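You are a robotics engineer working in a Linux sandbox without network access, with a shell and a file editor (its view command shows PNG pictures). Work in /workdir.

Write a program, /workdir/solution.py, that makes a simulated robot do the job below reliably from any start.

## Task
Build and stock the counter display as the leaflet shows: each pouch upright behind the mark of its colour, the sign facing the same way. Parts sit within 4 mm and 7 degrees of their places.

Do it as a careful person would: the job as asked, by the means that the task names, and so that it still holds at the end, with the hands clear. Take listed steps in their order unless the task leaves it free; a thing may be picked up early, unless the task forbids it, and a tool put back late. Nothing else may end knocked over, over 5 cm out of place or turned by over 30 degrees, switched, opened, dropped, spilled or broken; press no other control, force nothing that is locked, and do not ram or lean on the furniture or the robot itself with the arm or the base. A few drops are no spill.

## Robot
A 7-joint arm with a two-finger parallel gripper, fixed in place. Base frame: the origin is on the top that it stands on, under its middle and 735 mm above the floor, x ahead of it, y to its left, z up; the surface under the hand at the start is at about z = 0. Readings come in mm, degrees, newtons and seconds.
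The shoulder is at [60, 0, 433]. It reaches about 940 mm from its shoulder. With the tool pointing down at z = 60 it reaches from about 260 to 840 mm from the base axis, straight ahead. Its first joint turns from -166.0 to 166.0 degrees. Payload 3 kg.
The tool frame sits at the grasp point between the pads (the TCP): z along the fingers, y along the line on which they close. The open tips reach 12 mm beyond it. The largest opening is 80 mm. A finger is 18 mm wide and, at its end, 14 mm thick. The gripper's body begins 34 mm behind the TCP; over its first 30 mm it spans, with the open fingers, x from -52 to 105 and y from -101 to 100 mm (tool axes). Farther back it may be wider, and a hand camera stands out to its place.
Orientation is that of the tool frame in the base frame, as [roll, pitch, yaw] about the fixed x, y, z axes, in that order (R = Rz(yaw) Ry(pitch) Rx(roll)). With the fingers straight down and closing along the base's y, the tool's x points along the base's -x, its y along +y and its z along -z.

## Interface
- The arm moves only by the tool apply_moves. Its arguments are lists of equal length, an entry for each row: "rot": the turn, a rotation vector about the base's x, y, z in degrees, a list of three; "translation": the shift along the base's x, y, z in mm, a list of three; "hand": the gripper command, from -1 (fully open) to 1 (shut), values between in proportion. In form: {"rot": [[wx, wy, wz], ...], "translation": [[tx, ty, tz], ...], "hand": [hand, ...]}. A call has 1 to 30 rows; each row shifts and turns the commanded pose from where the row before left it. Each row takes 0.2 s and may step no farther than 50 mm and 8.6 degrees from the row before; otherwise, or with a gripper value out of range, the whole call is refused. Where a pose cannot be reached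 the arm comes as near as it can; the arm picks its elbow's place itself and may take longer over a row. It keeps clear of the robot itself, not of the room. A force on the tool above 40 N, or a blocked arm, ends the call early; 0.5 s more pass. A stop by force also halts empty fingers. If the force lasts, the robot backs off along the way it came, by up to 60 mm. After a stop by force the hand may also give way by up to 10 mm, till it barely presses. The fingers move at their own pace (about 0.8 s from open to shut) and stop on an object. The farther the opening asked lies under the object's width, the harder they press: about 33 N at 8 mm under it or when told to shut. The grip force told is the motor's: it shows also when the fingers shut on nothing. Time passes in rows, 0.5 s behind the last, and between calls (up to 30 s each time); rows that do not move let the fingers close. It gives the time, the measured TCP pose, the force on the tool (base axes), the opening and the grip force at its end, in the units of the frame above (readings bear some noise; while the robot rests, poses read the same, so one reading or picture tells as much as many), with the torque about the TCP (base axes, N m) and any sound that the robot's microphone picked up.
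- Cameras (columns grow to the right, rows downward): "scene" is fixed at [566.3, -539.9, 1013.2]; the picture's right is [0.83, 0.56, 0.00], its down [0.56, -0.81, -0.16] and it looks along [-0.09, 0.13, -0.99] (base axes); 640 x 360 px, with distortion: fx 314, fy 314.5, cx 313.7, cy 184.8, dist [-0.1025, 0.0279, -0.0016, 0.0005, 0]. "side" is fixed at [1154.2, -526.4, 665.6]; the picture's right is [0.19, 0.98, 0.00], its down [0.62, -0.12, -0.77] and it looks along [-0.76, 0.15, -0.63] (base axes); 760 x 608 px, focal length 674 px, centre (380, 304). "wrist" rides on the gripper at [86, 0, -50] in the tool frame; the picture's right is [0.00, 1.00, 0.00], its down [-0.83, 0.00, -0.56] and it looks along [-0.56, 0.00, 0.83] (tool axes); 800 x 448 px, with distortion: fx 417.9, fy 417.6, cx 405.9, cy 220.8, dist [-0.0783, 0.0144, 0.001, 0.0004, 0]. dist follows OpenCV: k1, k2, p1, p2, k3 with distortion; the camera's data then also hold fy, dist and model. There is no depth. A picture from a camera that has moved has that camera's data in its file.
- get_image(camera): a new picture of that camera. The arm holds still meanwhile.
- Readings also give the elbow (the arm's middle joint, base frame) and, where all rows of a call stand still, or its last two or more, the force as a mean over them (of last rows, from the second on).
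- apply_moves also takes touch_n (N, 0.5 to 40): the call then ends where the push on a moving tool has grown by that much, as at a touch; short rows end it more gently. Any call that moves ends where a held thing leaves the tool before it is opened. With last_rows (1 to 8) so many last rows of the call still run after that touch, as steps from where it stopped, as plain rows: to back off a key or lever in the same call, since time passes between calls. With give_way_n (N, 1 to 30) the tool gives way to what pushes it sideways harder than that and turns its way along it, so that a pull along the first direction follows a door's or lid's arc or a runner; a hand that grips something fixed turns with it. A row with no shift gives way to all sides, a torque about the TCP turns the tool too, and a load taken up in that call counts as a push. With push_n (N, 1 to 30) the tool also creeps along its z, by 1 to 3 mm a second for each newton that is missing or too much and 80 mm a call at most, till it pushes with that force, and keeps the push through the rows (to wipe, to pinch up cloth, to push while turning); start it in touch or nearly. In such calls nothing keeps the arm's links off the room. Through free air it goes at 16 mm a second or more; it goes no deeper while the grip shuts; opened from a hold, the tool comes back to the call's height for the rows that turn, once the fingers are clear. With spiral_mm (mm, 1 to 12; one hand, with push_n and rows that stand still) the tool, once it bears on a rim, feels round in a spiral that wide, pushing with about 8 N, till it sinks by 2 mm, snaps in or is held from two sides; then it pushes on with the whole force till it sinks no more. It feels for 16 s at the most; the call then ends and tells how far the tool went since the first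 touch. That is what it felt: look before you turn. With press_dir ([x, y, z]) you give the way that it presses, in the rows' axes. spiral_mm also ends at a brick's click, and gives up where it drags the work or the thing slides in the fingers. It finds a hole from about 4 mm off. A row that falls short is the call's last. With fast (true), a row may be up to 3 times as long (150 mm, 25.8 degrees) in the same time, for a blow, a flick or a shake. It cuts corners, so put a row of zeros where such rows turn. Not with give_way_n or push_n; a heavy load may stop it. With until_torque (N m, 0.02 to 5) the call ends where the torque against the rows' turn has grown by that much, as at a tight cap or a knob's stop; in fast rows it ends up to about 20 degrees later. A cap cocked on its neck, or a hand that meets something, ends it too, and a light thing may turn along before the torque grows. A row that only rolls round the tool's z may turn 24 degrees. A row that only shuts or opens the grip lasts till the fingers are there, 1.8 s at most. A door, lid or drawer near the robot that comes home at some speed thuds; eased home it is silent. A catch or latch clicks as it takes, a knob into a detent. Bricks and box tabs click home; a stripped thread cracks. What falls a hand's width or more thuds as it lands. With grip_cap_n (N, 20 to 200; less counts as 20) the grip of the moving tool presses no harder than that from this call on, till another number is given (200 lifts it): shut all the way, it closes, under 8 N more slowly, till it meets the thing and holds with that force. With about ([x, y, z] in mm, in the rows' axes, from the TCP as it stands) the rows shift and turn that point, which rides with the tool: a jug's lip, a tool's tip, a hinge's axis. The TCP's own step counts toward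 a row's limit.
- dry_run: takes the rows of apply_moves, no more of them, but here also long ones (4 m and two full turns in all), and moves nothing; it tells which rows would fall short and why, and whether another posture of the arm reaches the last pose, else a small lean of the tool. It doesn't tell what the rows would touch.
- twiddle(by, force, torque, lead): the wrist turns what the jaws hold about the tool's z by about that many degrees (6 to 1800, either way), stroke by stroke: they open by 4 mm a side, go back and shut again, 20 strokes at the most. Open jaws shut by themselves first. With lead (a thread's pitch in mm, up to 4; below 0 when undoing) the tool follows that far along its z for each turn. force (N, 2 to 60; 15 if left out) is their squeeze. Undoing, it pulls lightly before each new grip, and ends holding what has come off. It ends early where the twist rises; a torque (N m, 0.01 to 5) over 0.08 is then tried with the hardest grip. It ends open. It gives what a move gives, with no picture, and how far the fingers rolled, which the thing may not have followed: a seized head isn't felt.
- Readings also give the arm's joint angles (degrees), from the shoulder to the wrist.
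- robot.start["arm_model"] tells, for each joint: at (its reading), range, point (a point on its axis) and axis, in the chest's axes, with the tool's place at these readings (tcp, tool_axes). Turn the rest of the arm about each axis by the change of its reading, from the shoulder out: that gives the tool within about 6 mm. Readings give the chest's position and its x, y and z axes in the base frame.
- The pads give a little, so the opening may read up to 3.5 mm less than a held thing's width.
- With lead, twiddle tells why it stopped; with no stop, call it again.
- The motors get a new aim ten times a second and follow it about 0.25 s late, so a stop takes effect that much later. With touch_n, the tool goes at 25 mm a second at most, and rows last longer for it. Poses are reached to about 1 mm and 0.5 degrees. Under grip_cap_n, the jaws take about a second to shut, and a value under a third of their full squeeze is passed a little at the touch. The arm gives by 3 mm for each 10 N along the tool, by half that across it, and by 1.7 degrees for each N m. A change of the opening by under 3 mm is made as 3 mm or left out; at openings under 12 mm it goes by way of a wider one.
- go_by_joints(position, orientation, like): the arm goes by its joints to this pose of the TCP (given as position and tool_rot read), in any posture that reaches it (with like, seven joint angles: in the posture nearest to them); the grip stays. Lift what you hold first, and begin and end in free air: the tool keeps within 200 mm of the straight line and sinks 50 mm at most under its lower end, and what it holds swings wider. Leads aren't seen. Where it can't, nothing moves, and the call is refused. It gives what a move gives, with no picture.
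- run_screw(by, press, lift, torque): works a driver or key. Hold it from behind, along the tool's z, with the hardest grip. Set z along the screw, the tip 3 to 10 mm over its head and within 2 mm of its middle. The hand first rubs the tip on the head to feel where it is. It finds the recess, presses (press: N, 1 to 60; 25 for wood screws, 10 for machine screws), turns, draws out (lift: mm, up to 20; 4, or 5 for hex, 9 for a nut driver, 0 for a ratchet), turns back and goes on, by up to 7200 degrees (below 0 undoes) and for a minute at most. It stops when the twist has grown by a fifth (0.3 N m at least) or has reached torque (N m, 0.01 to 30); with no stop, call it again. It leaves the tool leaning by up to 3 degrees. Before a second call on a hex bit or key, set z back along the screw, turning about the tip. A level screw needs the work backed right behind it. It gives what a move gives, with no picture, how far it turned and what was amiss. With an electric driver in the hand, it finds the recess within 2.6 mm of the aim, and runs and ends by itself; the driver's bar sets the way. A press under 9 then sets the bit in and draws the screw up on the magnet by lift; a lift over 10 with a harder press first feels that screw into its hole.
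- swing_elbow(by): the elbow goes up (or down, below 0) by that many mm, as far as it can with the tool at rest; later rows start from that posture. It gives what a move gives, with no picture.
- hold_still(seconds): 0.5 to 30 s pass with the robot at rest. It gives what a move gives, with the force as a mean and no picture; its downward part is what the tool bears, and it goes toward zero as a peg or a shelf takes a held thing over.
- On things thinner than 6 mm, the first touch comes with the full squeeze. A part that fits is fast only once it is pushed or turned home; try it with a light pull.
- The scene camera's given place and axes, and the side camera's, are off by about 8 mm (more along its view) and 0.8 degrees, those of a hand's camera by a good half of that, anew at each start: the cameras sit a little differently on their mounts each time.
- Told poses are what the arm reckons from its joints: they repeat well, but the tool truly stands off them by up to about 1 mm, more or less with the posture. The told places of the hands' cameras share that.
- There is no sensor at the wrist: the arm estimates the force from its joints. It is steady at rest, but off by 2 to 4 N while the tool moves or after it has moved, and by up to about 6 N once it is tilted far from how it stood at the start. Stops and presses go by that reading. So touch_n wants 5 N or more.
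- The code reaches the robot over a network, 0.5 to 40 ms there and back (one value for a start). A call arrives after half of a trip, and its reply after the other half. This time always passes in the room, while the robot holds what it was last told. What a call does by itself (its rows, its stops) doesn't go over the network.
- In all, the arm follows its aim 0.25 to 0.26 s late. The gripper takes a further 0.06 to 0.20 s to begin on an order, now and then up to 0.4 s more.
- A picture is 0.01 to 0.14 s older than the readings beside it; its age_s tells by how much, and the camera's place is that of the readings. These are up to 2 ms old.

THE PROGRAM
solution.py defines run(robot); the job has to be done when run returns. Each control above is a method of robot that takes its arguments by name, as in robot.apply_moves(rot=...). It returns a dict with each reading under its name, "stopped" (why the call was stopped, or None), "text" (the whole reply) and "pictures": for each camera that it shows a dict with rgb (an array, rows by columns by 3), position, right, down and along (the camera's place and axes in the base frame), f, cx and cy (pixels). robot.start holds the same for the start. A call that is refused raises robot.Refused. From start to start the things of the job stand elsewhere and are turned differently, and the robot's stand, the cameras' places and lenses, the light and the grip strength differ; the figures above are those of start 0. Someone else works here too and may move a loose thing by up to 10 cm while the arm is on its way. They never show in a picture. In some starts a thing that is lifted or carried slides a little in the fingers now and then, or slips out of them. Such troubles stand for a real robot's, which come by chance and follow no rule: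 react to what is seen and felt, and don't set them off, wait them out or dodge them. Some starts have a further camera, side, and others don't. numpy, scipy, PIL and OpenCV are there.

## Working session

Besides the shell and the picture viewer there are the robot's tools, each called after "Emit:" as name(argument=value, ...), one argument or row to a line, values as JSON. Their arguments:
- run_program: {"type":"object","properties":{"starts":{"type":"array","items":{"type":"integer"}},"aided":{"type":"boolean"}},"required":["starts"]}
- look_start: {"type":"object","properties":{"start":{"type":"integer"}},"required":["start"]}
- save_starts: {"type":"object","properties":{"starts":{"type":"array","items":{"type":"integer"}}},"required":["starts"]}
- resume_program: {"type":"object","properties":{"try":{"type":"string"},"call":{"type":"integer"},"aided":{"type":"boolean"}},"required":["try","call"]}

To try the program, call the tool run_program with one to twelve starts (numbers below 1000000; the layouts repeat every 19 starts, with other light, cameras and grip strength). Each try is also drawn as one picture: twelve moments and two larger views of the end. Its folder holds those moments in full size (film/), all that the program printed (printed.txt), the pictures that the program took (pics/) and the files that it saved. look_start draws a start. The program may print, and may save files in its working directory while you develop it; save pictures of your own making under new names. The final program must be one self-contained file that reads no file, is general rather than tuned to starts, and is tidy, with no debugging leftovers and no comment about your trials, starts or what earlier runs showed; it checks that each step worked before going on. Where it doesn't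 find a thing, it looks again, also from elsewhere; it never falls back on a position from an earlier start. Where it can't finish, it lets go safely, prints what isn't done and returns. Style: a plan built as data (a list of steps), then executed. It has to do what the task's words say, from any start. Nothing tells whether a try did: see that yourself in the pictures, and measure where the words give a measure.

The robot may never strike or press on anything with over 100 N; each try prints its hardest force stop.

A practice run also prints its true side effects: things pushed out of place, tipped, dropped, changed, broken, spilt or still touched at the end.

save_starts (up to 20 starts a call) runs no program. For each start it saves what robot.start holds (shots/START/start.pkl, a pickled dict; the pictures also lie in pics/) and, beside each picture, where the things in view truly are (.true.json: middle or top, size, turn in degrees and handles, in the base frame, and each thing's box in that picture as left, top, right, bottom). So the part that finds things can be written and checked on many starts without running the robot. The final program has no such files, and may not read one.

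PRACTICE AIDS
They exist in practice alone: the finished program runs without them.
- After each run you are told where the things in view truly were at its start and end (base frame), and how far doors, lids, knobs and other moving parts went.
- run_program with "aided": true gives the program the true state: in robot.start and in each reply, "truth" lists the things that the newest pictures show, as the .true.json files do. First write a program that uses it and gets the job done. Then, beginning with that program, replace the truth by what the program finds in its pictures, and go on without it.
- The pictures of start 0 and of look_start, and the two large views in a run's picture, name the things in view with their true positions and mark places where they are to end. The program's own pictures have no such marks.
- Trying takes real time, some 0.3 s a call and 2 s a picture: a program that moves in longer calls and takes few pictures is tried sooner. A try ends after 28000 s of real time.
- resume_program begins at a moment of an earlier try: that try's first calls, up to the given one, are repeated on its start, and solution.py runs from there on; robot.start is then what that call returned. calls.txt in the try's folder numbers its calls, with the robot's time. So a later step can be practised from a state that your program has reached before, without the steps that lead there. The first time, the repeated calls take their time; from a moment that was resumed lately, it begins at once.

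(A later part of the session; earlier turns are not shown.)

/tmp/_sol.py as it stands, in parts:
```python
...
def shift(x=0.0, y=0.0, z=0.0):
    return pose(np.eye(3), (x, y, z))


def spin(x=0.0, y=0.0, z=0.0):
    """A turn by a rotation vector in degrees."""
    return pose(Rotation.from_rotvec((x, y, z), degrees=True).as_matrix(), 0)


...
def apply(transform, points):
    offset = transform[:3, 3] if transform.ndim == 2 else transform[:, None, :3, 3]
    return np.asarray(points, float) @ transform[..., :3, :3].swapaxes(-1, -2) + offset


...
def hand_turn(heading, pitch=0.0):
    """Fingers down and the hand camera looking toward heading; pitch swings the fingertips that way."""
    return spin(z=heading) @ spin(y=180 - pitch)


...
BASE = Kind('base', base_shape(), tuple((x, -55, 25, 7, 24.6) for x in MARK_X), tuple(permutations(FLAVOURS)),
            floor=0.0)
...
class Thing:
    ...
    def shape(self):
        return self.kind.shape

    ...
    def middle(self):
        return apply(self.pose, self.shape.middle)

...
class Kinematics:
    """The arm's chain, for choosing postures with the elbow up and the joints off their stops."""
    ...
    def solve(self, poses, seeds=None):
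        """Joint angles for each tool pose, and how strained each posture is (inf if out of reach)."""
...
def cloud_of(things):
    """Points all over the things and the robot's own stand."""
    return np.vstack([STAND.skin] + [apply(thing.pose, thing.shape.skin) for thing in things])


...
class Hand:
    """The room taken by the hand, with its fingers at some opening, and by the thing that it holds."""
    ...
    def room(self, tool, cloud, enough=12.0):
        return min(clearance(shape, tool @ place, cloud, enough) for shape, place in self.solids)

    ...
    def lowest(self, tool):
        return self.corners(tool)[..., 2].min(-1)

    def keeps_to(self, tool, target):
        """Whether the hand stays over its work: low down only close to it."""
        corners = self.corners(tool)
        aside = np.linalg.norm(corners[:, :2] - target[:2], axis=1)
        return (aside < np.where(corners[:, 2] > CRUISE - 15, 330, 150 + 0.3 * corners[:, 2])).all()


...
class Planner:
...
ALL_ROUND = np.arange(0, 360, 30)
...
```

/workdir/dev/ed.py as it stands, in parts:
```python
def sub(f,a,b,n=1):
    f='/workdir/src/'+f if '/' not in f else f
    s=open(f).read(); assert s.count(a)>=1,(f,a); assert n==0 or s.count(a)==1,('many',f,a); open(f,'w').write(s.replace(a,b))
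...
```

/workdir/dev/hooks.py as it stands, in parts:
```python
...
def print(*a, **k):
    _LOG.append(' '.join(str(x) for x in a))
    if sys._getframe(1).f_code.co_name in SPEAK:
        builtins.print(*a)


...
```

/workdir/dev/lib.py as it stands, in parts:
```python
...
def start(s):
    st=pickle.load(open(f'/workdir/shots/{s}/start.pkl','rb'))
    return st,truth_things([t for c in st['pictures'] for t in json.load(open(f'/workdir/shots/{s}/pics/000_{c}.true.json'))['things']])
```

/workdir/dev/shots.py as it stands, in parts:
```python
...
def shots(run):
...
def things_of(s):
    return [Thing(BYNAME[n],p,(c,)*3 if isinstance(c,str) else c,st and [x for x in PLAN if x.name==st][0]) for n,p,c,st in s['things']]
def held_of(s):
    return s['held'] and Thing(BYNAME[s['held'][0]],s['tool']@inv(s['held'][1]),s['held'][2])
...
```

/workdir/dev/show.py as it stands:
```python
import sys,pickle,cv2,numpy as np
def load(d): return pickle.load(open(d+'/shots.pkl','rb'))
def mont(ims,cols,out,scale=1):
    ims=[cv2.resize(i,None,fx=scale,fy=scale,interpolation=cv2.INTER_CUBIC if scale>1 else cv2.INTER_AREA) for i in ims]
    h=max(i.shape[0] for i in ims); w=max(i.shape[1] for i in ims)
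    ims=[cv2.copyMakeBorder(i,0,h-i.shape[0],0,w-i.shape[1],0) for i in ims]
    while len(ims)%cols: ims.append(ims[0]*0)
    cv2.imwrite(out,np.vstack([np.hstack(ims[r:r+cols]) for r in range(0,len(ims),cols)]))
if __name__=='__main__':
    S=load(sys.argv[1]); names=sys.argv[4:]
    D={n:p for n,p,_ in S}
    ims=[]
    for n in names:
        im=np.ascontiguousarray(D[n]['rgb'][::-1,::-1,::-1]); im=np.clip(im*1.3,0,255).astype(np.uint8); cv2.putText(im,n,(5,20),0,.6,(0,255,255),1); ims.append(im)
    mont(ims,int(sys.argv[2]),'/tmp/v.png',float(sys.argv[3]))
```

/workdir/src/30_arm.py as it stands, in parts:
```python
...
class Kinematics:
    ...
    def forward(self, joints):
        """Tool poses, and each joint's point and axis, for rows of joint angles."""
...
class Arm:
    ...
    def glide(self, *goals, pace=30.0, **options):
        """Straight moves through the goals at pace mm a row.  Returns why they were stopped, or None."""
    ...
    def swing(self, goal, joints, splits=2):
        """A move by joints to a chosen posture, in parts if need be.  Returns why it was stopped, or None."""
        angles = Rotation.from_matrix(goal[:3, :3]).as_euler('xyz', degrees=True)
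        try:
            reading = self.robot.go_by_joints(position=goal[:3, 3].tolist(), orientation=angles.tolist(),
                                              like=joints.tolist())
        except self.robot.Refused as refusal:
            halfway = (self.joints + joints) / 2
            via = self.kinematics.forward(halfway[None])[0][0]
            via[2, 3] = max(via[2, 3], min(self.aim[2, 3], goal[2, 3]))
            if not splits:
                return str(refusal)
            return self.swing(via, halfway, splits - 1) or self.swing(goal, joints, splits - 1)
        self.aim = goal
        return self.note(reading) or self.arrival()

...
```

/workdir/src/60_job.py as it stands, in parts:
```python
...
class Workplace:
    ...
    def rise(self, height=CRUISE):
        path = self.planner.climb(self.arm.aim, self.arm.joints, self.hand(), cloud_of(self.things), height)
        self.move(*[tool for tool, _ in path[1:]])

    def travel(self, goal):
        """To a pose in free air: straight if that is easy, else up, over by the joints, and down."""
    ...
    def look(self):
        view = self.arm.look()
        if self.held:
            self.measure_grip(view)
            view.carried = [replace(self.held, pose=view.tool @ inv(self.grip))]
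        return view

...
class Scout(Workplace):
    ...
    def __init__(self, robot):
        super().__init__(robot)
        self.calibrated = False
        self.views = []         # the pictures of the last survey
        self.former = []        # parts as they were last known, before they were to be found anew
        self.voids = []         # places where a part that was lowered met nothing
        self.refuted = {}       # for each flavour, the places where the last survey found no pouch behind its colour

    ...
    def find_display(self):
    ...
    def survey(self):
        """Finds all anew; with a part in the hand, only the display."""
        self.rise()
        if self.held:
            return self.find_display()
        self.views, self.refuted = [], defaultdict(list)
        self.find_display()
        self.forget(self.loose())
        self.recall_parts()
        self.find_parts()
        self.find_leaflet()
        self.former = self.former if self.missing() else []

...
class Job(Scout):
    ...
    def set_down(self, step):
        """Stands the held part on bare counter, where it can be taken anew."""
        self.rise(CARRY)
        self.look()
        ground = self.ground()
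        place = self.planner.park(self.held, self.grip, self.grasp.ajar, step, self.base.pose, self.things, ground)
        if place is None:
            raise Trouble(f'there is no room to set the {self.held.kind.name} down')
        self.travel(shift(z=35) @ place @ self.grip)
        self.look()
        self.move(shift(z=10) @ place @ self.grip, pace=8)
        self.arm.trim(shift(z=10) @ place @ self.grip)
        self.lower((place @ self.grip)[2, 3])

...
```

```bash
cd /workdir; cat src/00_head.py src/25_kinds.py
```

```text
"""Builds and stocks the counter display.  Lengths are in mm, angles in degrees, forces in N."""
import math
from collections import Counter, defaultdict
from dataclasses import dataclass, replace
from functools import lru_cache
from itertools import islice, permutations, product

import cv2
import numpy as np
from numpy.linalg import inv
from scipy.optimize import least_squares
from scipy.spatial import ConvexHull, cKDTree
from scipy.spatial.transform import Rotation

SIDE_X = 95.2
MARK_X = (-59.1, 0.0, 59.1)
EDGE_NOISE = 0.5
PITCHES = (0, -8, 8, -15, 15, -22, 22, -29, 29, -36, 36, -43, 43)
LEANS = (0, 5, -5, 10, -10, 15, -15)
TOUCH = 7.0
FLAT = 14.0         # the cost of laying a part down, after which it has to be stood up yet
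IDLE = 6.0          # the cost of setting a fallen part down in the same stance as before
CARRY = 205.0       # a part that is carried so high clears all but the leaflet and the sign
CRUISE = 300.0      # nothing on the counter, the leaflet included, is this tall
COLOURS = {         # hue, its tolerance, and the purity from which a colour counts
    'red': (2, 14, 0.48), 'yellow': (45, 13, 0.57), 'green': (122, 40, 0.3),
    'pink': (335, 19, 0.35), 'blue': (217, 28, 0.38),
}
TINTS = {           # log(red / green) and log(green / blue), and their tolerances
    'counter': (0.18, 0.22, 0.06, 0.085), 'paper': (0.06, 0.07, 0.08, 0.09), 'card': (0.25, 0.47, 0.11, 0.17),
}
ROOM_TINT = (0.12, 0.14)    # the median tint in a picture of the room without a colour cast
FLAVOURS = ('green', 'yellow', 'red')


# ---------------------------------------------------------------- the kit and the plan

@dataclass(frozen=True, eq=False)
class Kind:
    name: str
    shape: Shape
    patches: tuple = ()         # level cuts (x, y, half length, half width, z) in which its colour shows
    colourings: tuple = ()      # the colours that those patches may have
    floor: float = 6.0          # the height at which it stands at first
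    sure: float = 0.68          # the share of its edges that proves it to be there
    holds: tuple = ()           # places (x, y) on its upper edge where it may be held, the best first
    depth: float = 0.0          # how far under that edge the fingertips may go
    heading: float = 0.0        # of the hand, in the part's frame, for pads flat on its faces
    thickness: float = 5.5      # the opening when it is held there
    ajar: float = 13.0          # the opening with which the fingers go round it
    reversible: bool = False    # it may go in either way round
    hops: tuple = ()            # offsets (x, y) for each try at putting it in; a side's also hold its splay
    slack: float = 10.0         # it counts as home if it stops no farther over its seat
    play: tuple = (1.5, 1.5, 1.5, 1.5, 1, 1)    # the doubt of its pose once it is let go there
    spans: tuple = ()           # where it may be pinched if it has fallen: (x, y, z, axis, width)
    stances: tuple = ()         # how it may be set down: (cost, turn about x, turn about y)

    @property
    def axes(self):
        """A pose in its middle, with x along it."""
        return shift(*self.shape.middle) @ spin(z=self.heading)

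    def proved(self, fit, allowance=0.0):
        return fit.support > self.sure - allowance and fit.ends > 0.75 * self.sure - allowance / 2


def both_ways(*places, y=0):
    return ((0, y), *[(sign * x, y) for x in places for sign in (1, -1)])


def plain(*colours):
    return tuple((colour,) * 3 for colour in colours)


def board_spans(height):
    return tuple((x, 0, height / 2, axis, width) for axis, width in ((2, height), (1, 6))
                 for x in (0, 35, -35, 70, -70, 104, -104))


NUDGES = ((0, 0), (0, 0), (2.5, 0.8), (-2.5, -0.8), (2.5, -0.8), (-2.5, 0.8), (6, 0), (-6, 0), (11, 0), (-11, 0))
BOARD_STANCES = ((0, 0, 0), (3, 0, 90), (3, 0, -90), (FLAT, 90, 0), (FLAT, -90, 0))
BASE = Kind('base', base_shape(), tuple((x, -55, 25, 7, 24.6) for x in MARK_X), tuple(permutations(FLAVOURS)),
            floor=0.0)
SIDE = Kind('side', side_shape(), ((0, 0, 3, 51, 30), (0, 21, 3, 30, 75), (0, 40, 3, 12, 125)), plain('card'),
            holds=tuple((0, y) for y in (42, 34, 24, 12, 4)), depth=34, heading=90, slack=6,
            hops=((0, 2.3, 0.9), (0, 2.3, 0.9), (-0.4, 2.3, 0.9), (0.4, 3, 1.2), (0, 3, 1.2),
                  (-0.4, 3, 1.2), (0.4, 2.3, 0.9), (-0.8, 2.3, 0.9), (0.8, 2.3, 0.9)),
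            spans=((0, 42, 150, 1, 22), (0, -46, 28, 2, 56),
                   *[(0, y, z, 0, 6) for y, z in ((42, 140), (44, 85), (44, 10), (0, 10), (-44, 20), (2, 85))]),
            stances=((0, 0, 0), (3, -90, 0), (FLAT, 0, 90), (FLAT, 0, -90)))
STEP = Kind('step block', step_shape(), ((0, 0, 89, 17, 46), (0, 16, 89, 3, 60)), plain('blue'),
            holds=both_ways(12, 24, 32, 38, y=16), depth=12, slack=5,
            hops=((0, 0), (0, 0), (-0.1, 0), (0, 0.8), (-0.1, -0.8), (0, 1.5), (0, -1.5)),
            spans=tuple((x, *span) for x in (0, 35, -35, 70, -70) for span in (
                (-10, 24, 2, 48), (16, 30.9, 2, 61.8), (0, 10, 1, 37.6), (0, 38, 1, 37.6))),
            stances=BOARD_STANCES)
RAIL = Kind('rail', board_shape(36), ((0, 0, 108, 3, 34), (0, 0, 108, 3, 24)), plain('pink'),
            holds=both_ways(8, 16, 24, 34), depth=24, reversible=True, hops=NUDGES,
            spans=board_spans(36), stances=BOARD_STANCES)
SIGN = Kind('sign', board_shape(68), ((0, 0, 108, 3, 66), (0, 0, 108, 3, 54)), plain('yellow'),
            holds=both_ways(8, 16, 24), depth=30, hops=NUDGES, spans=board_spans(68), stances=BOARD_STANCES)
POUCH = Kind('pouch', pouch_shape(), ((0, 0, 21, 3, 76), (0, 0, 21, 7, 64)), plain(*FLAVOURS), sure=0.38,
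             holds=both_ways(6, 12), depth=11, thickness=1.1, ajar=9, reversible=True,
             play=(2.5, 1.5, 0.8, 0.4, 0.4, 1),
             hops=((0, 0), (0, 0), (0, 1.5), (0, -1.5), (2, 0), (-2, 0), (0, 2.5), (0, -2.5)),
             spans=((0, 0, 54, 0, 55), (0, 0, 44, 0, 55), (0, 0, 25, 0, 55), (0, 0, 46, 1, 21), (0, 0, 20, 1, 21)),
             stances=((0, 0, 0), (0.5, 8, 0), (0.5, -8, 0), (5, 0, 90), (5, 0, -90), (FLAT, 90, 0), (FLAT, -90, 0)))
LEAFLET = Kind('leaflet', leaflet_shape(9), floor=0.0)
MARK = Kind('mark', Shape([box((-28, 28), (-66.5, -45), (0, 25))]))
PARTS = (SIGN, RAIL, SIDE, POUCH, STEP)
SHUTS_IN = {RAIL: (SIDE, STEP), POUCH: (RAIL,)}
STANCES = (spin(), spin(y=90), spin(y=-90), spin(x=90), spin(x=-90), spin(x=180))


@dataclass(frozen=True)
class Step:
    name: str
    kind: Kind
    seat: tuple         # the middle of the part's foot, in the base's frame
    entry: float        # the height over the seat at which the part first comes between others
    mark: int = None    # the colour mark that a pouch stands behind
    berth: float = 0.0  # how far it keeps along x from its neighbour on the way in
    drops: range = range(1)     # how far over its seat it may be let go


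def row_of_pouches(row, y, z, drops):
    return [Step(f'{row} {place} pouch', POUCH, (MARK_X[mark], y, z), 92, mark, 2 * (mark - 1), drops)
            for mark, place in ((1, 'middle'), (0, 'left'), (2, 'right'))]


PLAN = [
    Step('left side', SIDE, (-SIDE_X, 0, 10), 14),
    Step('right side', SIDE, (SIDE_X, 0, 10), 14),
    Step('step block', STEP, (0, 8, 16), 126),
    Step('front rail', RAIL, (0, -40, 30), 36),
    Step('middle rail', RAIL, (0, -8, 70), 36),
    Step('back rail', RAIL, (0, 24, 105.2), 36),
    *row_of_pouches('back', 8.3, 64, drops=range(1)),
    *row_of_pouches('front', -24.3, 24, drops=range(15)),
    Step('sign', SIGN, (0, 40, 142), 36),
]


@dataclass(eq=False)
class Thing:
    kind: Kind
    pose: np.ndarray
    colours: tuple = None
    step: Step = None       # the step that has put it into the display
    seated: bool = None     # whether it sits there as it should; None till that is seen
    astray: bool = False    # it does not stand upright on its tray
    gone: bool = False      # it is known to have left this pose

    @property
    def shape(self):
        return self.kind.shape

    @property
    def middle(self):
        return apply(self.pose, self.shape.middle)

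    def showing(self, colour):
        """What there is of a colour on it, as a list of things."""
        if self.kind is BASE and colour in FLAVOURS:
            return [Thing(MARK, self.pose @ shift(x=MARK_X[self.colours.index(colour)]))]
        return [self] * (self.kind is LEAFLET or colour == ('card' if self.kind is BASE else self.colours[0]))

    def depths_in(self, other):
        """How deep each point of its skin lies inside another thing."""
        return -other.shape.distance(apply(inv(other.pose) @ self.pose, self.shape.skin))

    def overlaps(self, other):
        return (self.depths_in(other) > -2).mean() > 0.08

    def pierces(self, other):
        if self.kind is other.kind and math.dist(self.middle, other.middle) < 1.4 * self.shape.half.min():
            return True
        limit = 0.3 if self.kind is other.kind is POUCH else 0.04
        return other.kind is not LEAFLET and (self.depths_in(other) > 2.5).mean() > limit
```

```bash
cd /workdir; sed -n 118,146p runs/053_start13/log.txt | cut -c1-260; sed -n 268,280p runs/053_start13/log.txt | cut -c1-260; grep -n "go_by\|efus" runs/053_start13/calls.txt | tail -12 | cut -c1-330; sed -n 80,200p dev/hooks.py
```

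```text
    fit fit ['base'] v[46] d=[-0.05 -0.11 -0.69  0.1  -0.01  0.01] s=0.98 n=412 ends=0.99 w=1
    fit judge ['side'] v[44, 45, 46] d=[ 3.15  0.37 -0.1   0.03  2.32 -0.38] s=0.94 n=460 ends=0.95 w=3
[188] t=374.2 select right side
    grasp [ -7.44  43.67 155.81] z [ 0.78 -0.17 -0.61] x [-0.62  0.   -0.79] lean (0, 0, 0) cost 9.0 at [ 286.35 -332.95    1.49] seat False width 22 cpu 68.3
[188] t=374.2 take right side
    fit fit ['side'] v[47, 48, 49] d=[0.15 0.46 0.25 0.02 0.03 0.09] s=0.94 n=638 ends=0.93 w=3
    fit fit ['side'] v[47, 48, 49] d=[0.15 0.46 0.25 0.02 0.03 0.08] s=0.94 n=638 ends=0.93 w=3
    fit fit ['side'] v[47, 48, 49] d=[ 0.  0. -0. -0.  0.  0.] s=0.00 n=0 ends=0.00 w=0
  [208] apply_moves t=441.3 p=[360.0, -287.3, 139.5] F=[0.7, -0.5, 1.4] o=38.1 j=[-46, 25, -9, 158, -32, -27, -21] stop=stopped in row 6: the force on the tool changed by as much a []
    held display side v50 off [ 0.2  -1.59 -3.45] tilt 33 o=20.0
    fit measure_grip ['side'] v[50] d=[-0.   -0.01 -0.42  0.64  0.26 -0.29] s=0.58 n=95 ends=0.51 w=1
    fit measure_grip ['side'] v[50] d=[ 0.73  0.28  3.2   0.68  1.45 -0.13] s=0.91 n=90 ends=0.92 w=1
    fit measure_grip ['side'] v[50] d=[ 1.47  0.32  3.13  0.7   0.92 -0.09] s=0.89 n=90 ends=0.82 w=1
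    fit measure_grip ['side'] v[50] d=[1.85 0.39 3.07 1.   0.29 0.35] s=0.93 n=91 ends=0.90 w=1
[212] t=445.1 set_down right side
    held display side v51 off [ 1.27 -0.86  0.01] tilt 23 o=20.0
    fit measure_grip ['side'] v[51] d=[ 0.16 -0.02  0.05  0.01 -0.1  -0.03] s=0.97 n=90 ends=0.90 w=1
Setback: a swing was stopped: it found no way there; nothing moved
    at setback: opening 20.0 tool [ 395.2 -321.6  360.6] call 218
[218] t=449.7 survey
EVENT     moved v52 call 220 display side [392.0, -394.0, 400.0] yaw -7.0 tilt 25 from [359.0, -319.0, 94.0] yaw -29.0
    lead [ 743.07 -373.69   11.97] of [(0.79, 368, -448), (0.79, 423, -353), (0.53, 373, -323), (0.52, 318, -423), (0.52, 743, -318)]
    lead [ 354.38 -430.79   11.81] of [(0.79, 368, -448), (0.78, 423, -353), (0.53, 373, -323), (0.52, 318, -423), (0.52, 743, -428)]
    lead [ 740.53 -374.71   11.72] of [(0.79, 368, -448), (0.79, 423, -353), (0.53, 373, -323), (0.53, 318, -423), (0.52, 743, -428)]
    lead [ 365.04 -376.4    10.56] of [(0.79, 368, -448), (0.79, 423, -353), (0.53, 373, -323), (0.53, 318, -423), (0.52, 743, -428)]
Setback: the base is not to be found
    at setback: opening 20.0 tool [ 395.5 -322.   450.6] call 223
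[223] t=458.7 survey
    lead [ 743.07 -373.69   11.97] of [(0.79, 368, -448), (0.78, 423, -353), (0.53, 373, -323), (0.52, 318, -423), (0.52, 743, -428)]
    lead [ 341.66 -421.78   11.65] of [(0.52, 423, -353), (0.52, 368, -448), (0.52, 743, -428), (0.52, 743, -318), (0.51, 373, -323)]
    lead [ 740.46 -374.77   11.71] of [(0.52, 423, -353), (0.52, 368, -448), (0.52, 743, -428), (0.52, 743, -318), (0.51, 318, -423)]
    lead [ 361.07 -366.89    9.98] of [(0.52, 743, -428), (0.52, 743, -318), (0.52, 423, -353), (0.52, 368, -448), (0.51, 318, -423)]
Setback: the base is not to be found
    at setback: opening 20.0 tool [ 395.5 -322.   450.6] call 295
[295] t=458.7 set_down right side
EVENT     held display side v128 off [ -12.36  192.38 -251.38] tilt 0 o=0.0
Setback: the side has left the hand
    at setback: opening 0.0 tool [ 395.6 -321.9  450.7] call 297
Not done: right side, front rail
   base [ 440.1 -361.6] -28.5 marks ('green', 'yellow', 'red')
END calls 298 pics 129 time 716.6 cpu 437
162:162 304.4 s go_by_joints
168:168 311.9 s go_by_joints
171:171 321.2 s go_by_joints
174:174 324.8 s go_by_joints
177:177 331.6 s go_by_joints
180:180 363.1 s go_by_joints
183:183 368.1 s go_by_joints
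186:186 373.2 s go_by_joints
190:190 413.4 s go_by_joints
195:195 421.0 s go_by_joints
200:200 428.6 s go_by_joints
205:205 436.7 s go_by_joints
                      things=[(t.kind.name, t.pose, t.colours, t.step and t.step.name) for t in job.things],
                      held=job.held and (job.held.kind.name, job.grip, job.held.colours)))
    view.number = len(SHOTS) - 1
    _events(job, view, CTX['truth'] or [])
    return view


_look0, _over0, _fit0 = Arm.look, Arm.overview, fit_edges
Arm.look = lambda self: _keep(_look0(self), 'wrist')
Arm.overview = lambda self: _keep(_over0(self), 'scene')


def fit_edges(views, shape, place, doubt, others=(), pivot=None):
    f = _fit0(views, shape, place, doubt, others, pivot)
    who = sys._getframe(1).f_code.co_name.replace('<genexpr>', 'spot_standing')
    if who in LOGFITS:
        piv = shift(*shape.middle) if pivot is None else pivot
        name = [k.name for k in _KINDS.values() if k.shape is shape]
        print(f"    fit {who} {name[:1]} v{[getattr(v, 'number', -1) for v in views]} d={difference(place @ piv, f.pose @ piv)} s={f.support:.2f} n={f.count:.0f} ends={f.ends:.2f} w={f.witnesses}")
    return f


_lead0, _cal0 = next_lead, calibrate


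def next_lead(hints, visited):
    r = _lead0(hints, visited)
    print('    lead', r, 'of', [(round(float(w), 2), *np.round(p[:2]).astype(int).tolist()) for w, p in sorted(hints, key=lambda h: -h[0])[:5]])
    return r


def calibrate(*a):
    r = _cal0(*a)
    print('    mount', difference(np.eye(4), r[0]), 'quality %.2f' % r[2], 'views', len(a[0]), 'base', difference(np.eye(4), r[1]))
    return r


_setback0 = Job.note_setback


def _setback(self, trouble):
    _setback0(self, trouble)
    if not isinstance(trouble, Trouble):
        builtins.print('BUG', traceback.format_exc()[-400:]); _LOG.append(traceback.format_exc())
    print('    at setback: opening', self.arm.opening, 'tool', self.arm.tool[:3, 3], 'call', self.arm.robot.n)


Job.note_setback = _setback


def _traced(name):
    f = getattr(Job, name)

    def wrapped(self, *a, **k):
        t = time.process_time()
        print(f"[{self.arm.robot.n}] t={self.arm.reading['time']} {name}", *[x.name for x in a if isinstance(x, Step)])
        r = f(self, *a, **k)
        if name in ('spot_standing', 'spot_fallen', 'survey', 'recall_parts'):
            print('    missing', {k.name + ' ' + c[0]: n for (k, c), n in self.missing().items()}, 'cpu %.1f' % (time.process_time() - t),
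                  [(x.kind.name, x.middle.round().tolist(), round(tilt_of(x.pose))) for x in self.things if x.astray])
        if name == 'find_leaflet':
            print('    leaflet', [(x.pose[:2, 3].round().tolist(), round(yaw_of(x.pose))) for x in self.things if x.kind is LEAFLET], 'cpu %.1f' % (time.process_time() - t))
        if name == 'set_down':
            x = self.things[-1]; print('    set down at', x.middle, 'tilt %.1f' % tilt_of(x.pose), 'cpu %.1f' % (time.process_time() - t))
        if name == 'select' and r:
            g = r[1]; print('    grasp', g.grip[:3, 3], 'z', g.grip[:3, 2], 'x', g.grip[:3, 0], 'lean', g.lean, 'cost %.1f' % g.cost, 'at', r[0].pose[:3, 3], 'seat', g.seat is not None and g.seat[:3, 3], 'width', g.width, 'cpu %.1f' % (time.process_time() - t))
        return r
    setattr(Job, name, wrapped)


for _n in TRACED:
    _traced(_n)


def run(robot):
    t = time.process_time()
    job = CTX['job'] = Job(Spy(robot))
    try:
        job.run()
    except BaseException:
        print(traceback.format_exc()[-250:])
    if job.base:
        print('   base', np.round(job.base.pose[:2, 3], 1), '%.1f' % yaw_of(job.base.pose), 'marks', job.base.colours)
    print('END calls', job.arm.robot.n, 'pics', len(SHOTS), 'time', job.arm.reading['time'], 'cpu %.0f' % (time.process_time() - t))
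    open('log.txt', 'w').write('\n'.join(_LOG) + '\n')
    pickle.dump(SHOTS, open('shots.pkl', 'wb'))
```

```bash
cd /workdir; cat dev/shots.py | head -60; cat dev/lib.py | head -30; cat dev/conf.py
```

```text
"""python3 dev/shots.py RUN cols scale overlay(0/1) n n n ... -> /tmp/v.png"""
import sys; sys.path.insert(0,'/workdir/dev')
from lib import *
BYNAME={k.name:k for k in [*KINDS.values(),LEAFLET]}
def shots(run):
    r,_,st=str(run).partition('/'); d=glob.glob(f'/workdir/runs/{int(r):03d}_start{st or "*"}')[0]
    S=pickle.load(open(d+'/shots.pkl','rb'))
    ref=next(s for s in S if s['cam']=='wrist' and np.abs(s['mount']-np.eye(4)).max()>0)
    base=[t for t in things_of(ref) if t.kind is BASE][0]
    tint=counter_tint([view_of(s,ref['mount']) for s in S[2:8] if s['cam']=='wrist'],base)
    cast=tint-TINTS['counter'][:2]
    for s in S: s['cast']=cast*1.07 if s['cam']=='wrist' else (0,0)
    return S
def view_of(s,mount=None):
    p=dict(s['pic']); p['rgb']=np.ascontiguousarray(cv2.imdecode(p['rgb'],1)[...,::-1]); v=View(p,s.get('cast',(0,0)))
    v.tool,v.opening=s['tool'],s['opening']
    v.told=s.get('told',v.told)
    if s['cam']=='wrist': v.eye=v.told@(s['mount'] if mount is None else mount)
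    return v
def things_of(s):
    return [Thing(BYNAME[n],p,(c,)*3 if isinstance(c,str) else c,st and [x for x in PLAN if x.name==st][0]) for n,p,c,st in s['things']]
def held_of(s):
    return s['held'] and Thing(BYNAME[s['held'][0]],s['tool']@inv(s['held'][1]),s['held'][2])
def tile(ims,cols):
    h=max(i.shape[0] for i in ims); w=max(i.shape[1] for i in ims)
    ims=[np.pad(i,((0,h-i.shape[0]),(0,w-i.shape[1]),(0,0))) for i in ims]
    while len(ims)%cols: ims.append(ims[0]*0)
    return np.vstack([np.hstack(ims[i:i+cols]) for i in range(0,len(ims),cols)])
if __name__=='__main__':
    S=shots(sys.argv[1]); cols=int(sys.argv[2]); sc=float(sys.argv[3]); ims=[]
    if len(sys.argv)==5:
        for i,s in enumerate(S): print(i,s['call'],s['cam'],s['stack'],s['held'] and s['held'][0])
        sys.exit()
    for n in map(int,sys.argv[5:]):
        s=S[n]; v=view_of(s); im=cv2.resize(np.ascontiguousarray(v.rgb[...,::-1]),None,fx=sc,fy=sc,interpolation=cv2.INTER_CUBIC if sc>1 else cv2.INTER_AREA)
        if sys.argv[4]=='1':
            T=things_of(s)+([held_of(s)] if s['held'] else [])
            for t in T: im=draw(v,[(t.shape,t.pose)],im,sc,[o for o in T if o is not t])
        cv2.putText(im,str(n),(4,18),0,.6,(255,255,255),2); ims.append(im)
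    cv2.imwrite('/tmp/v.png',tile(ims,cols))
import glob,sys,pickle,time,json,types
_src=''.join(open(f).read() for f in sorted(glob.glob('/workdir/src/*.py')))
open('/tmp/_sol.py','w').write(_src)
exec(compile(_src,'/tmp/_sol.py','exec'))
np.set_printoptions(precision=2,suppress=True,linewidth=170)
from show import mont, load
def draw(view,items,im=None,s=2,others=()):
    if im is None: im=cv2.resize(np.ascontiguousarray(view.rgb[...,::-1]),None,fx=s,fy=s,interpolation=cv2.INTER_CUBIC)
    for shape,place in items:
        sc,_=probe([view],shape,place,others,5)
        if not sc: continue
        for p,f,w in zip(sc[0].pixels,sc[0].found(),sc[0].weights):
            cv2.circle(im,tuple(np.round(((p+.5)*s-.5)*16).astype(int)),20,((0,255,0) if w==1 else (255,255,0)) if f else (0,0,255),-1,cv2.LINE_AA,4)
    return im
def mkview(p,o,mount=None):
    v=View(p)
    if o.get('position') is not None:
        v.tool=pose(Rotation.from_euler('xyz',o['tool_rot'],degrees=True).as_matrix(),o['position']); v.opening=o['opening']
    if mount is not None: v.eye=v.told@mount
    return v
NS=types.SimpleNamespace
KINDS={'display base':BASE,'display side':SIDE,'blue step block':STEP,'pink rail':RAIL,'yellow sign board':SIGN,'chilli pouch':POUCH,'lime pouch':POUCH,'cheese pouch':POUCH}
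COL={'chilli pouch':('red',)*3,'lime pouch':('green',)*3,'cheese pouch':('yellow',)*3}
def truth_things(L):
    D={(t['name'],tuple(t['centre'])):t for t in L if t['name'] in KINDS}
    return [Thing(KINDS[t['name']],shift(*t['centre'][:2],t['foot_top_z'][0])@spin(z=t['yaw']),COL.get(t['name'])) for t in D.values()]
def start(s):
    st=pickle.load(open(f'/workdir/shots/{s}/start.pkl','rb'))
    return st,truth_things([t for c in st['pictures'] for t in json.load(open(f'/workdir/shots/{s}/pics/000_{c}.true.json'))['things']])

VERBOSE = False
LOGFITS = ('fit', 'measure_grip', 'judge', 'spot_display', 'spot_standing', 'leaflet_in', 'recall_parts')
TRACED = ('survey', 'spot_standing', 'spot_fallen', 'close_in', 'recall_parts', 'find_leaflet', 'select', 'take', 'seat', 'release', 'inspect', 'set_down', 'draw_clear', 'review')
SPEAK = ('run', 'note_setback', 'inspect')

SAY_EVENTS = 0
MAXCALLS, MAXCPU = 1700, 1000
```

```bash
cd /workdir; cat > /tmp/t13.py <<'E'
import sys; sys.path.insert(0,'/workdir/dev')
from shots import *
S=shots('53/13'); s=S[51]
st=pickle.load(open('/workdir/shots/13/start.pkl','rb')) if __import__('os').path.exists('/workdir/shots/13/start.pkl') else start(203)[0]
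K=Kinematics(st); P=Planner(K)
T=things_of(s); H=held_of(s); grip=s['held'][1]
for t in T: print(t.kind.name,t.middle.round())
hand=Hand(22,H,grip); cloud=cloud_of(T)
base=[t for t in T if t.kind is BASE][0]
tm=inv(s['tool'])@s['told']
camera=tm@spin(x=7,y=22)
target=base.middle
print(apply(inv(grip),H.shape.corners).round())
for distance in (440,350):
  c=Counter()
  for heading,pitch,stretch in product(ALL_ROUND,(-8,-20,4,16,-32,28),(1,1.2,1.45)):
    turn=hand_turn(heading,pitch)
    tool=shift(*target-apply(turn@camera,(0,0,distance*stretch)))@turn
    c[(bool(np.isfinite(K.solve([tool])[1][0])),bool(hand.lowest(tool)>200),bool(hand.keeps_to(tool,target)),bool(hand.room(tool,cloud,30)>=30))]+=1
  print(distance,c)
E
python3 /tmp/t13.py; sed -n 1,40p runs/053_start13/calls.txt >/dev/null; sed -n 208,224p runs/053_start13/calls.txt
```

```text
base [ 440. -362.   11.]
side [ 359. -318.   94.]
rail [ 146. -442.   24.]
rail [ 147. -482.   24.]
rail [ 144. -402.   24.]
sign [ 143. -362.   41.]
step block [ 745. -455.   36.]
pouch [ 828. -314.   52.]
pouch [ 669. -310.   52.]
pouch [ 746. -392.   52.]
pouch [ 826. -394.   53.]
pouch [ 749. -311.   52.]
pouch [ 666. -389.   52.]
leaflet [535. -31. 136.]
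[[ 82. -85.  83.]
 [ 78. -84.  88.]
 [ 79. -82.  81.]
 [ 76. -81.  86.]
 [124. -80. 114.]
 [121. -79. 119.]
 [124. -77. 114.]
 [121. -76. 118.]
 [ 79. -82.  81.]
 [ 76. -81.  86.]
 [ 79. -77.  80.]
 [ 76. -77.  85.]
 [124. -77. 114.]
 [121. -76. 118.]
 [124. -72. 113.]
 [121. -71. 118.]
 [ 79. -77.  80.]
 [ 76. -77.  85.]
 [ 81. -75.  81.]
 [ 77. -74.  86.]
 [124. -72. 113.]
 [121. -71. 118.]
 [124. -70. 113.]
 [121. -69. 117.]
 [ 94. -74.  90.]
 [ 90. -73.  95.]
 [ 94. -67.  89.]
 [ 90. -66.  94.]
 [124. -70. 113.]
 [121. -69. 117.]
 [124. -63. 112.]
 [121. -63. 116.]
 [ 81. -68.  80.]
 [ 77. -68.  85.]
 [ 79. -67.  78.]
 [ 76. -66.  83.]
 [124. -63. 112.]
 [121. -63. 116.]
 [124. -61. 111.]
 [121. -60. 116.]
 [ 79. -67.  78.]
 [ 76. -66.  83.]
 [ 47. -50.  51.]
 [ 43. -49.  56.]
 [124. -61. 111.]
 [121. -60. 116.]
 [124. -41. 108.]
 [121. -40. 113.]
 [ 47. -50.  51.]
 [ 43. -49.  56.]
 [ 49. -48.  52.]
 [ 45. -47.  57.]
 [124. -41. 108.]
 [121. -40. 113.]
 [124. -39. 107.]
 [121. -38. 112.]
 [ 62. -46.  62.]
 [ 58. -45.  66.]
 [ 62. -39.  60.]
 [ 58. -38.  65.]
 [124. -39. 107.]
 [121. -38. 112.]
 [124. -32. 106.]
 [121. -31. 111.]
 [ 49. -41.  51.]
 [ 45. -40.  56.]
 [ 47. -39.  50.]
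 [ 43. -38.  54.]
 [124. -32. 106.]
 [121. -31. 111.]
 [124. -30. 106.]
 [121. -29. 111.]
 [ 47. -39.  50.]
 [ 43. -38.  54.]
 [ 19. -22.  25.]
 [ 15. -21.  30.]
 [124. -30. 106.]
 [121. -29. 111.]
 [124.  -9. 103.]
 [121.  -8. 107.]
 [ 19. -22.  25.]
 [ 15. -21.  30.]
 [ 20. -19.  26.]
 [ 17. -19.  31.]
 [124.  -9. 103.]
 [121.  -8. 107.]
 [124.  -7. 102.]
 [121.  -6. 107.]
 [ 33. -18.  36.]
 [ 30. -17.  40.]
 [ 33. -11.  35.]
 [ 30. -10.  39.]
 [124.  -7. 102.]
 [121.  -6. 107.]
 [124.  -0. 101.]
 [121.   1. 106.]
 [ 20. -13.  25.]
 [ 17. -12.  30.]
 [ 19. -11.  24.]
 [ 15. -10.  28.]
 [124.  -0. 101.]
 [121.   1. 106.]
 [124.   2. 101.]
 [121.   3. 105.]
 [ 19. -11.  24.]
 [ 15. -10.  28.]
 [-11.  -9.   1.]
 [-14.  -9.   6.]
 [124.   2. 101.]
 [121.   3. 105.]
 [124.   7. 100.]
 [121.   8. 105.]
 [-11.  -9.   1.]
 [-14.  -9.   6.]
 [ -9.  -7.   2.]
 [-13.  -6.   7.]
 [124.   7. 100.]
 [121.   8. 105.]
 [124.   9. 100.]
 [121.  10. 104.]
 [  4.  -6.  11.]
 [  0.  -5.  16.]
 [  4.   1.  10.]
 [  0.   2.  15.]
 [124.   9. 100.]
 [121.  10. 104.]
 [124.  16.  98.]
 [121.  16. 103.]
 [ -9.  -0.   1.]
 [-13.   1.   6.]
 [-11.   2.  -1.]
 [-14.   2.   4.]
 [124.  16.  98.]
 [121.  16. 103.]
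 [124.  18.  98.]
 [121.  18. 103.]
 [-11.   2.  -1.]
 [-14.   2.   4.]
 [-11.   6.  -1.]
 [-14.   7.   3.]
 [124.  18.  98.]
 [121.  18. 103.]
 [124.  22.  97.]
 [121.  23. 102.]
 [-11.   6.  -1.]
 [-14.   7.   3.]
 [ -8.   9.  -0.]
 [-12.  10.   5.]
 [124.  22.  97.]
 [121.  23. 102.]
 [124.  25.  97.]
 [121.  26. 102.]]
440 Counter({(True, True, False, True): 101, (False, True, False, True): 34, (True, False, False, True): 26, (False, False, False, True): 20, (False, False, False, False): 15, (True, False, False, False): 11, (False, True, False, False): 8, (True, True, False, False): 1})
350 Counter({(True, True, False, True): 77, (True, False, False, True): 67, (True, False, False, False): 24, (False, False, False, False): 16, (False, False, False, True): 13, (True, True, True, True): 11, (False, True, False, True): 4, (False, True, False, False): 3, (False, True, True, True): 1})
208 441.3 s apply_moves
209 442.5 s apply_moves
210 444.0 s apply_moves
211 445.1 s hold_still
212 445.1 s get_image
213 448.7 s apply_moves
214 449.7 s hold_still
215 449.7 s get_image
216 458.7 s apply_moves
217 458.9 s get_image
218 462.2 s get_image
219 465.6 s get_image
220 468.8 s get_image
221 472.6 s get_image
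222 476.2 s get_image
223 479.3 s get_image
224 483.0 s get_image
```

```bash
cd /workdir; cp -r src src_053; python3 - <<'E'
import sys; sys.path.insert(0,'/workdir/dev')
from ed import *
sub('30_arm.py','''        except self.robot.Refused as refusal:
            halfway = (self.joints + joints) / 2
            via = self.kinematics.forward(halfway[None])[0][0]
            via[2, 3] = max(via[2, 3], min(self.aim[2, 3], goal[2, 3]))
            if not splits:
                return str(refusal)
''','''        except self.robot.Refused:
            if not splits:
                return self.glide(goal)
            halfway = (self.joints + joints) / 2
            via = self.kinematics.forward(halfway[None])[0][0]
            via[2, 3] = max(via[2, 3], min(self.aim[2, 3], goal[2, 3]))
''')
sub('60_job.py','''        """Finds all anew; with a part in the hand, only the display."""
        self.rise()
        if self.held:
            return self.find_display()
''','''        """Finds all anew; with a part in the hand, only the display, if that is where the part is to go."""
        self.rise()
        if self.held:
            return None if self.grasp.seat is None else self.find_display()
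''')
sub('60_job.py','''        self.travel(shift(z=35) @ place @ self.grip)
        self.look()
''','''        self.voids.append(place[:3, 3])
        self.travel(shift(z=35) @ place @ self.grip)
        self.voids.pop()
        self.look()
''')
sub('60_job.py','''# places where a part that was lowered met nothing''','''# places to which a part could not be brought, or where it met nothing when lowered''')
E
cat > /tmp/fall.py <<'E'
import sys; sys.path.insert(0,'/workdir/dev')
from lib import *
import os
for d in sorted(glob.glob('/workdir/runs/0[3-5]*_start*')):
    if not os.path.exists(d+'/shots.pkl') or not os.path.exists(d+'/log.txt'): continue
    L=open(d+'/log.txt').read()
    if 'set_down' not in L: continue
    S=pickle.load(open(d+'/shots.pkl','rb'))
    for i,s in enumerate(S):
        if s['held'] and s['held'][0] in('rail','sign') and 'set_down' in s['stack'] and i+1<len(S) and not S[i+1]['held']:
            P=s['tool']@inv(s['held'][1])
            if abs(P[2,0])<0.9: continue
            n=P[:3,1]*np.sign(P[:3,1]@s['tool'][:3,2])   # away from the hand
            mid=apply(P,(0,0,18))
            nm='pink rail' if s['held'][0]=='rail' else 'yellow sign board'
            tr=[t for t in (s['truth'] or []) if t['name']==nm]
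            t0=min(tr,key=lambda t:math.dist(t['centre'],mid),default=None)
            out=None
            for j in range(i+1,min(i+5,len(S))):
                tr=[t for t in (S[j]['truth'] or []) if t['name']==nm and math.dist(t['centre'][:2],mid[:2])<170]
                if tr:
                    t=min(tr,key=lambda t:math.dist(t['centre'][:2],mid[:2])); out=(round(float((np.array(t['centre'])-mid)@n)),t['centre'][2]); break
            g=s['held'][1]
            print(d[-14:],i,s['held'][0],'grip',g[:3,3].round(),'toolz.z %.2f'%s['tool'][2,2],'toolx.n %.2f'%(s['tool'][:3,0]@n),'padaxis',g[:3,1].round(1),'height %.0f'%(s['tool'][2,3]-35),'off n',t0 and round(float((np.array(t0['centre'])-mid)@n),1),'->',out)
E
python3 /tmp/fall.py
```

```text
uns/031_start7 100 rail grip [-0. -0. 18.] toolz.z 0.07 toolx.n -0.01 padaxis [ 0. -1.  0.] height 110 off n 0.2 -> (-124, 3.0)
uns/031_start7 241 rail grip [ -4. -11.  17.] toolz.z -0.07 toolx.n 0.07 padaxis [ 0.  0. -1.] height 106 off n 0.5 -> (2, 110.0)
ns/035_start32 123 rail grip [ 31. -10.  18.] toolz.z -0.07 toolx.n -0.07 padaxis [ 0. -0.  1.] height 141 off n 0.3 -> None
ns/035_start32 164 rail grip [ 37. -11.  19.] toolz.z -0.07 toolx.n 0.07 padaxis [ 0.  0. -1.] height 147 off n 0.6 -> (0, 110.0)
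s/041_start122 151 rail grip [114.   4.  18.] toolz.z -0.54 toolx.n 0.54 padaxis [-0.  0.  1.] height 223 off n None -> None
s/050_start302 113 rail grip [-36. -10.  18.] toolz.z -0.07 toolx.n -0.07 padaxis [ 0.  0. -1.] height 146 off n None -> None
s/050_start302 137 rail grip [ 36. -10.  18.] toolz.z -0.06 toolx.n -0.07 padaxis [0. 0. 1.] height 146 off n None -> None
ns/053_start10 84 rail grip [ 0.  0. 18.] toolz.z -0.21 toolx.n 0.21 padaxis [-0.  0. -1.] height 110 off n 0.7 -> (124, 3.0)
ns/053_start10 105 rail grip [-1. -9. 18.] toolz.z -0.07 toolx.n 0.07 padaxis [0. 0. 1.] height 111 off n 0.6 -> (123, 10.0)
ns/053_start10 126 rail grip [34.  7. 18.] toolz.z -0.14 toolx.n 0.14 padaxis [-0. -0. -1.] height 76 off n 2.6 -> (124, 3.0)
ns/053_start10 147 rail grip [-36. -10.  18.] toolz.z -0.14 toolx.n -0.13 padaxis [ 0. -0. -1.] height 146 off n 0.7 -> (101, 23.0)
ns/053_start16 140 rail grip [ 1. -4. 18.] toolz.z -0.21 toolx.n 0.20 padaxis [-0.  0. -1.] height 111 off n 0.8 -> (103, 3.0)
```

```bash
cd /workdir; cat dev/stand2.py; grep -v "fit \|lead" runs/054_start16/log.txt | tail -50 | cut -c1-220
```

```text
SPEAK += ('_work',)


def _work(self):
    arm = self.arm
    self.survey()
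    step = PLAN[3]
    self.fetch(step)
    self.rise(CARRY)
    self.look()
    ground = self.ground()
    tried = []
    for place, cost in self.planner.parkings(self.held, self.grip, 13, self.base.pose, ground, cloud_of(self.things)):
        if abs(place[2, 0]) < 0.9 or any(np.linalg.norm(np.multiply(gap(place, o), (1, 3))) < 120 for o in tried):
            continue
        tried.append(place)
        goal = place @ self.grip
        e = lambda: '%5.2f' % difference(goal, arm.tool)[4] + '/%5.2f' % difference(goal, arm.tool)[5]
        self.travel(shift(z=35) @ goal)
        self.move(shift(z=10) @ goal, pace=8)
        out = [e()]
        arm.trim(shift(z=10) @ goal)
        out.append(e())
        arm.glide(shift(z=-26) @ arm.aim, pace=1.5, touch_n=TOUCH)
        out.append('touch ' + e())
        z0 = arm.tool[2, 3]
        self.move(shift(z=1.5) @ arm.aim)
        out.append('lift ' + e() + ' dz %.1f' % (arm.tool[2, 3] - z0))
        want = pose(goal[:3, :3], arm.tool[:3, 3])
        for _ in range(4):
            arm.glide(want @ inv(arm.tool) @ arm.aim)
            out.append(e() + ' %.1f' % (arm.tool[2, 3] - z0))
        print(goal[:3, 3].round(), goal[:3, 2].round(1), 'camera up' if goal[2, 0] > 0 else 'camera down', ' | '.join(out))
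        self.move(shift(z=30) @ arm.aim, pace=8)
        if len(tried) > 7:
            break


Job.work = _work
Job.withdraw = lambda self: None
[0] t=0.0 survey
    mount [ 3.61 -0.71 -9.67  0.03 -0.11  0.17] quality 1.00 views 9 base [ 294.47 -331.3     0.1    -0.1    -0.01  116.54]
[41] t=67.2 recall_parts
    missing {'side card': 2, 'step block blue': 1, 'rail pink': 3, 'pouch yellow': 2, 'pouch green': 2, 'pouch red': 2, 'sign yellow': 1} cpu 0.0 []
[51] t=97.0 spot_standing
    missing {'side card': 2, 'rail pink': 3, 'sign yellow': 1} cpu 27.5 []
[63] t=146.4 spot_standing
    missing {} cpu 24.3 []
[63] t=146.4 find_leaflet
    leaflet [([445.0, -131.0], 4)] cpu 7.6
    missing {} cpu 87.8 []
[63] t=146.4 select front rail
[63] t=146.4 select front rail
    grasp [ 0.   0.  27.5] z [ 0.  0. -1.] x [-1.  0. -0.] lean [-0.  0.  0.] cost 0.3 at [  22.3  -484.37    6.45] seat [  0. -40.  30.] width 5.5 cpu 8.2
[63] t=146.4 take front rail
    held pink rail v22 off [-0.6   0.01 -0.8 ] tilt 0 o=5.5
    held pink rail v23 off [-0.5  -0.88 -1.31] tilt 0 o=5.5
  [91] apply_moves t=236.3 p=[-233.8, -255.9, 109.7] F=[-0.6, -2.9, 3.5] o=5.5 j=[-141, 67, -3, 82, 9, 122, 2] stop=stopped in row 10: the force on the tool changed by as much  []
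[-234. -256.  110.] [ 0.9  0.5 -0. ] camera up -0.07/ 0.01 | -0.07/ 0.01 | touch  0.02/ 0.07 | lift -0.07/ 0.02 dz 1.3 | -0.07/ 0.02 1.3 | -0.08/ 0.03 1.3 |  0.18/ 0.19 1.1 | -0.07/-0.42 2.1
  [102] apply_moves t=253.3 p=[404.0, -230.7, 109.6] F=[-1.9, 0.5, 1.3] o=5.5 j=[-53, 61, 0, 96, 39, 109, 14] stop=stopped in row 10: the force on the tool changed by as much  []
[ 404. -230.  110.] [-0.  1. -0.] camera up -0.04/-0.12 | -0.04/-0.12 | touch  0.01/-0.03 | lift -0.08/-0.11 dz 1.5 | -0.06/-0.11 1.5 |  0.22/ 0.29 1.2 | -0.07/-0.11 2.2 | -0.02/-0.02 1.1
  [113] apply_moves t=270.5 p=[-235.2, -371.2, 109.8] F=[-0.6, -2.1, 4.8] o=5.5 j=[-144, 70, -2, 76, 40, 118, 19] stop=stopped in row 10: the force on the tool changed by as much  []
[-235. -371.  110.] [ 1.  0. -0.] camera up -0.08/ 0.05 | -0.08/ 0.05 | touch -0.08/ 0.07 | lift -0.18/ 0.05 dz 1.1 |  0.22/-0.27 1.0 | -0.18/ 0.06 1.1 |  0.04/ 0.47 0.9 |  0.12/-0.21 2.1
  [124] apply_moves t=287.5 p=[-221.1, -289.7, 109.6] F=[-3.0, 0.8, 0.6] o=5.5 j=[-106, 55, -4, 110, -49, 98, -13] stop=stopped in row 10: the force on the tool changed by as much  []
[-221. -289.  110.] [-0.5  0.9 -0. ] camera up  0.02/ 0.07 |  0.02/ 0.07 | touch  0.02/ 0.07 | lift  0.02/ 0.07 dz 1.4 |  0.02/ 0.07 1.4 |  0.02/ 0.07 1.3 |  0.02/ 0.07 1.2 |  0.02/ 0.07 1.2
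  [135] apply_moves t=304.8 p=[412.8, -307.3, 109.6] F=[0.4, -2.1, -0.1] o=5.5 j=[-18, 61, 0, 95, -52, 105, -19] stop=stopped in row 11: the force on the tool changed by as much  []
[ 413. -307.  110.] [-0.9 -0.5 -0. ] camera up  0.02/ 0.07 |  0.02/ 0.07 | touch  0.06/-0.02 | lift  0.02/ 0.07 dz 1.3 |  0.02/ 0.07 1.4 |  0.02/ 0.07 1.3 |  0.02/ 0.07 1.2 |  0.02/ 0.07 1.2
  [146] apply_moves t=322.9 p=[-233.3, -276.3, 109.8] F=[-0.4, -4.6, 2.6] o=5.5 j=[-144, 58, -17, 107, 59, 110, 6] stop=stopped in row 10: the force on the tool changed by as much  []
[-233. -276.  110.] [ 0.9 -0.5 -0. ] camera up  0.10/ 0.12 |  0.10/ 0.12 | touch  0.09/ 0.14 | lift  0.02/ 0.07 dz 1.4 |  0.02/ 0.07 1.5 |  0.08/-0.32 1.3 |  0.02/ 0.07 1.3 |  0.02/ 0.07 1.2
  [157] apply_moves t=340.7 p=[-217.5, -407.1, 109.9] F=[-1.3, -2.2, -2.8] o=5.5 j=[-96, 56, -4, 108, -69, 93, -16] stop=stopped in row 11: the force on the tool changed by as much  []
[-218. -406.  110.] [-0.9  0.5 -0. ] camera up -0.08/ 0.11 | -0.08/ 0.11 | touch  0.02/ 0.07 | lift  0.02/ 0.07 dz 1.2 |  0.02/ 0.07 1.3 |  0.02/ 0.07 1.3 |  0.02/ 0.07 1.3 |  0.02/ 0.07 1.3
  [168] apply_moves t=359.3 p=[426.3, -466.4, 110.2] F=[-2.9, -2.2, 2.6] o=5.5 j=[-73, 64, 0, 90, 78, 96, 26] stop=stopped in row 11: the force on the tool changed by as much  []
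[ 426. -466.  110.] [ 0.9  0.5 -0. ] camera up  0.10/ 0.25 |  0.10/ 0.25 | touch  0.10/ 0.25 | lift  0.04/ 0.17 dz 1.2 | -0.07/-0.22 0.9 |  0.04/ 0.17 1.0 |  0.26/-0.25 1.9 | -0.38/ 0.04 0.6
Not done: left side, right side, step block, front rail, middle rail, back rail, back middle pouch, back left pouch, back right pouch, front middle pouch, front left pouch, front right pouch, sign
   base [ 294.5 -331.3] 116.5 marks ('green', 'yellow', 'red')
END calls 174 pics 24 time 364.3 cpu 117
```

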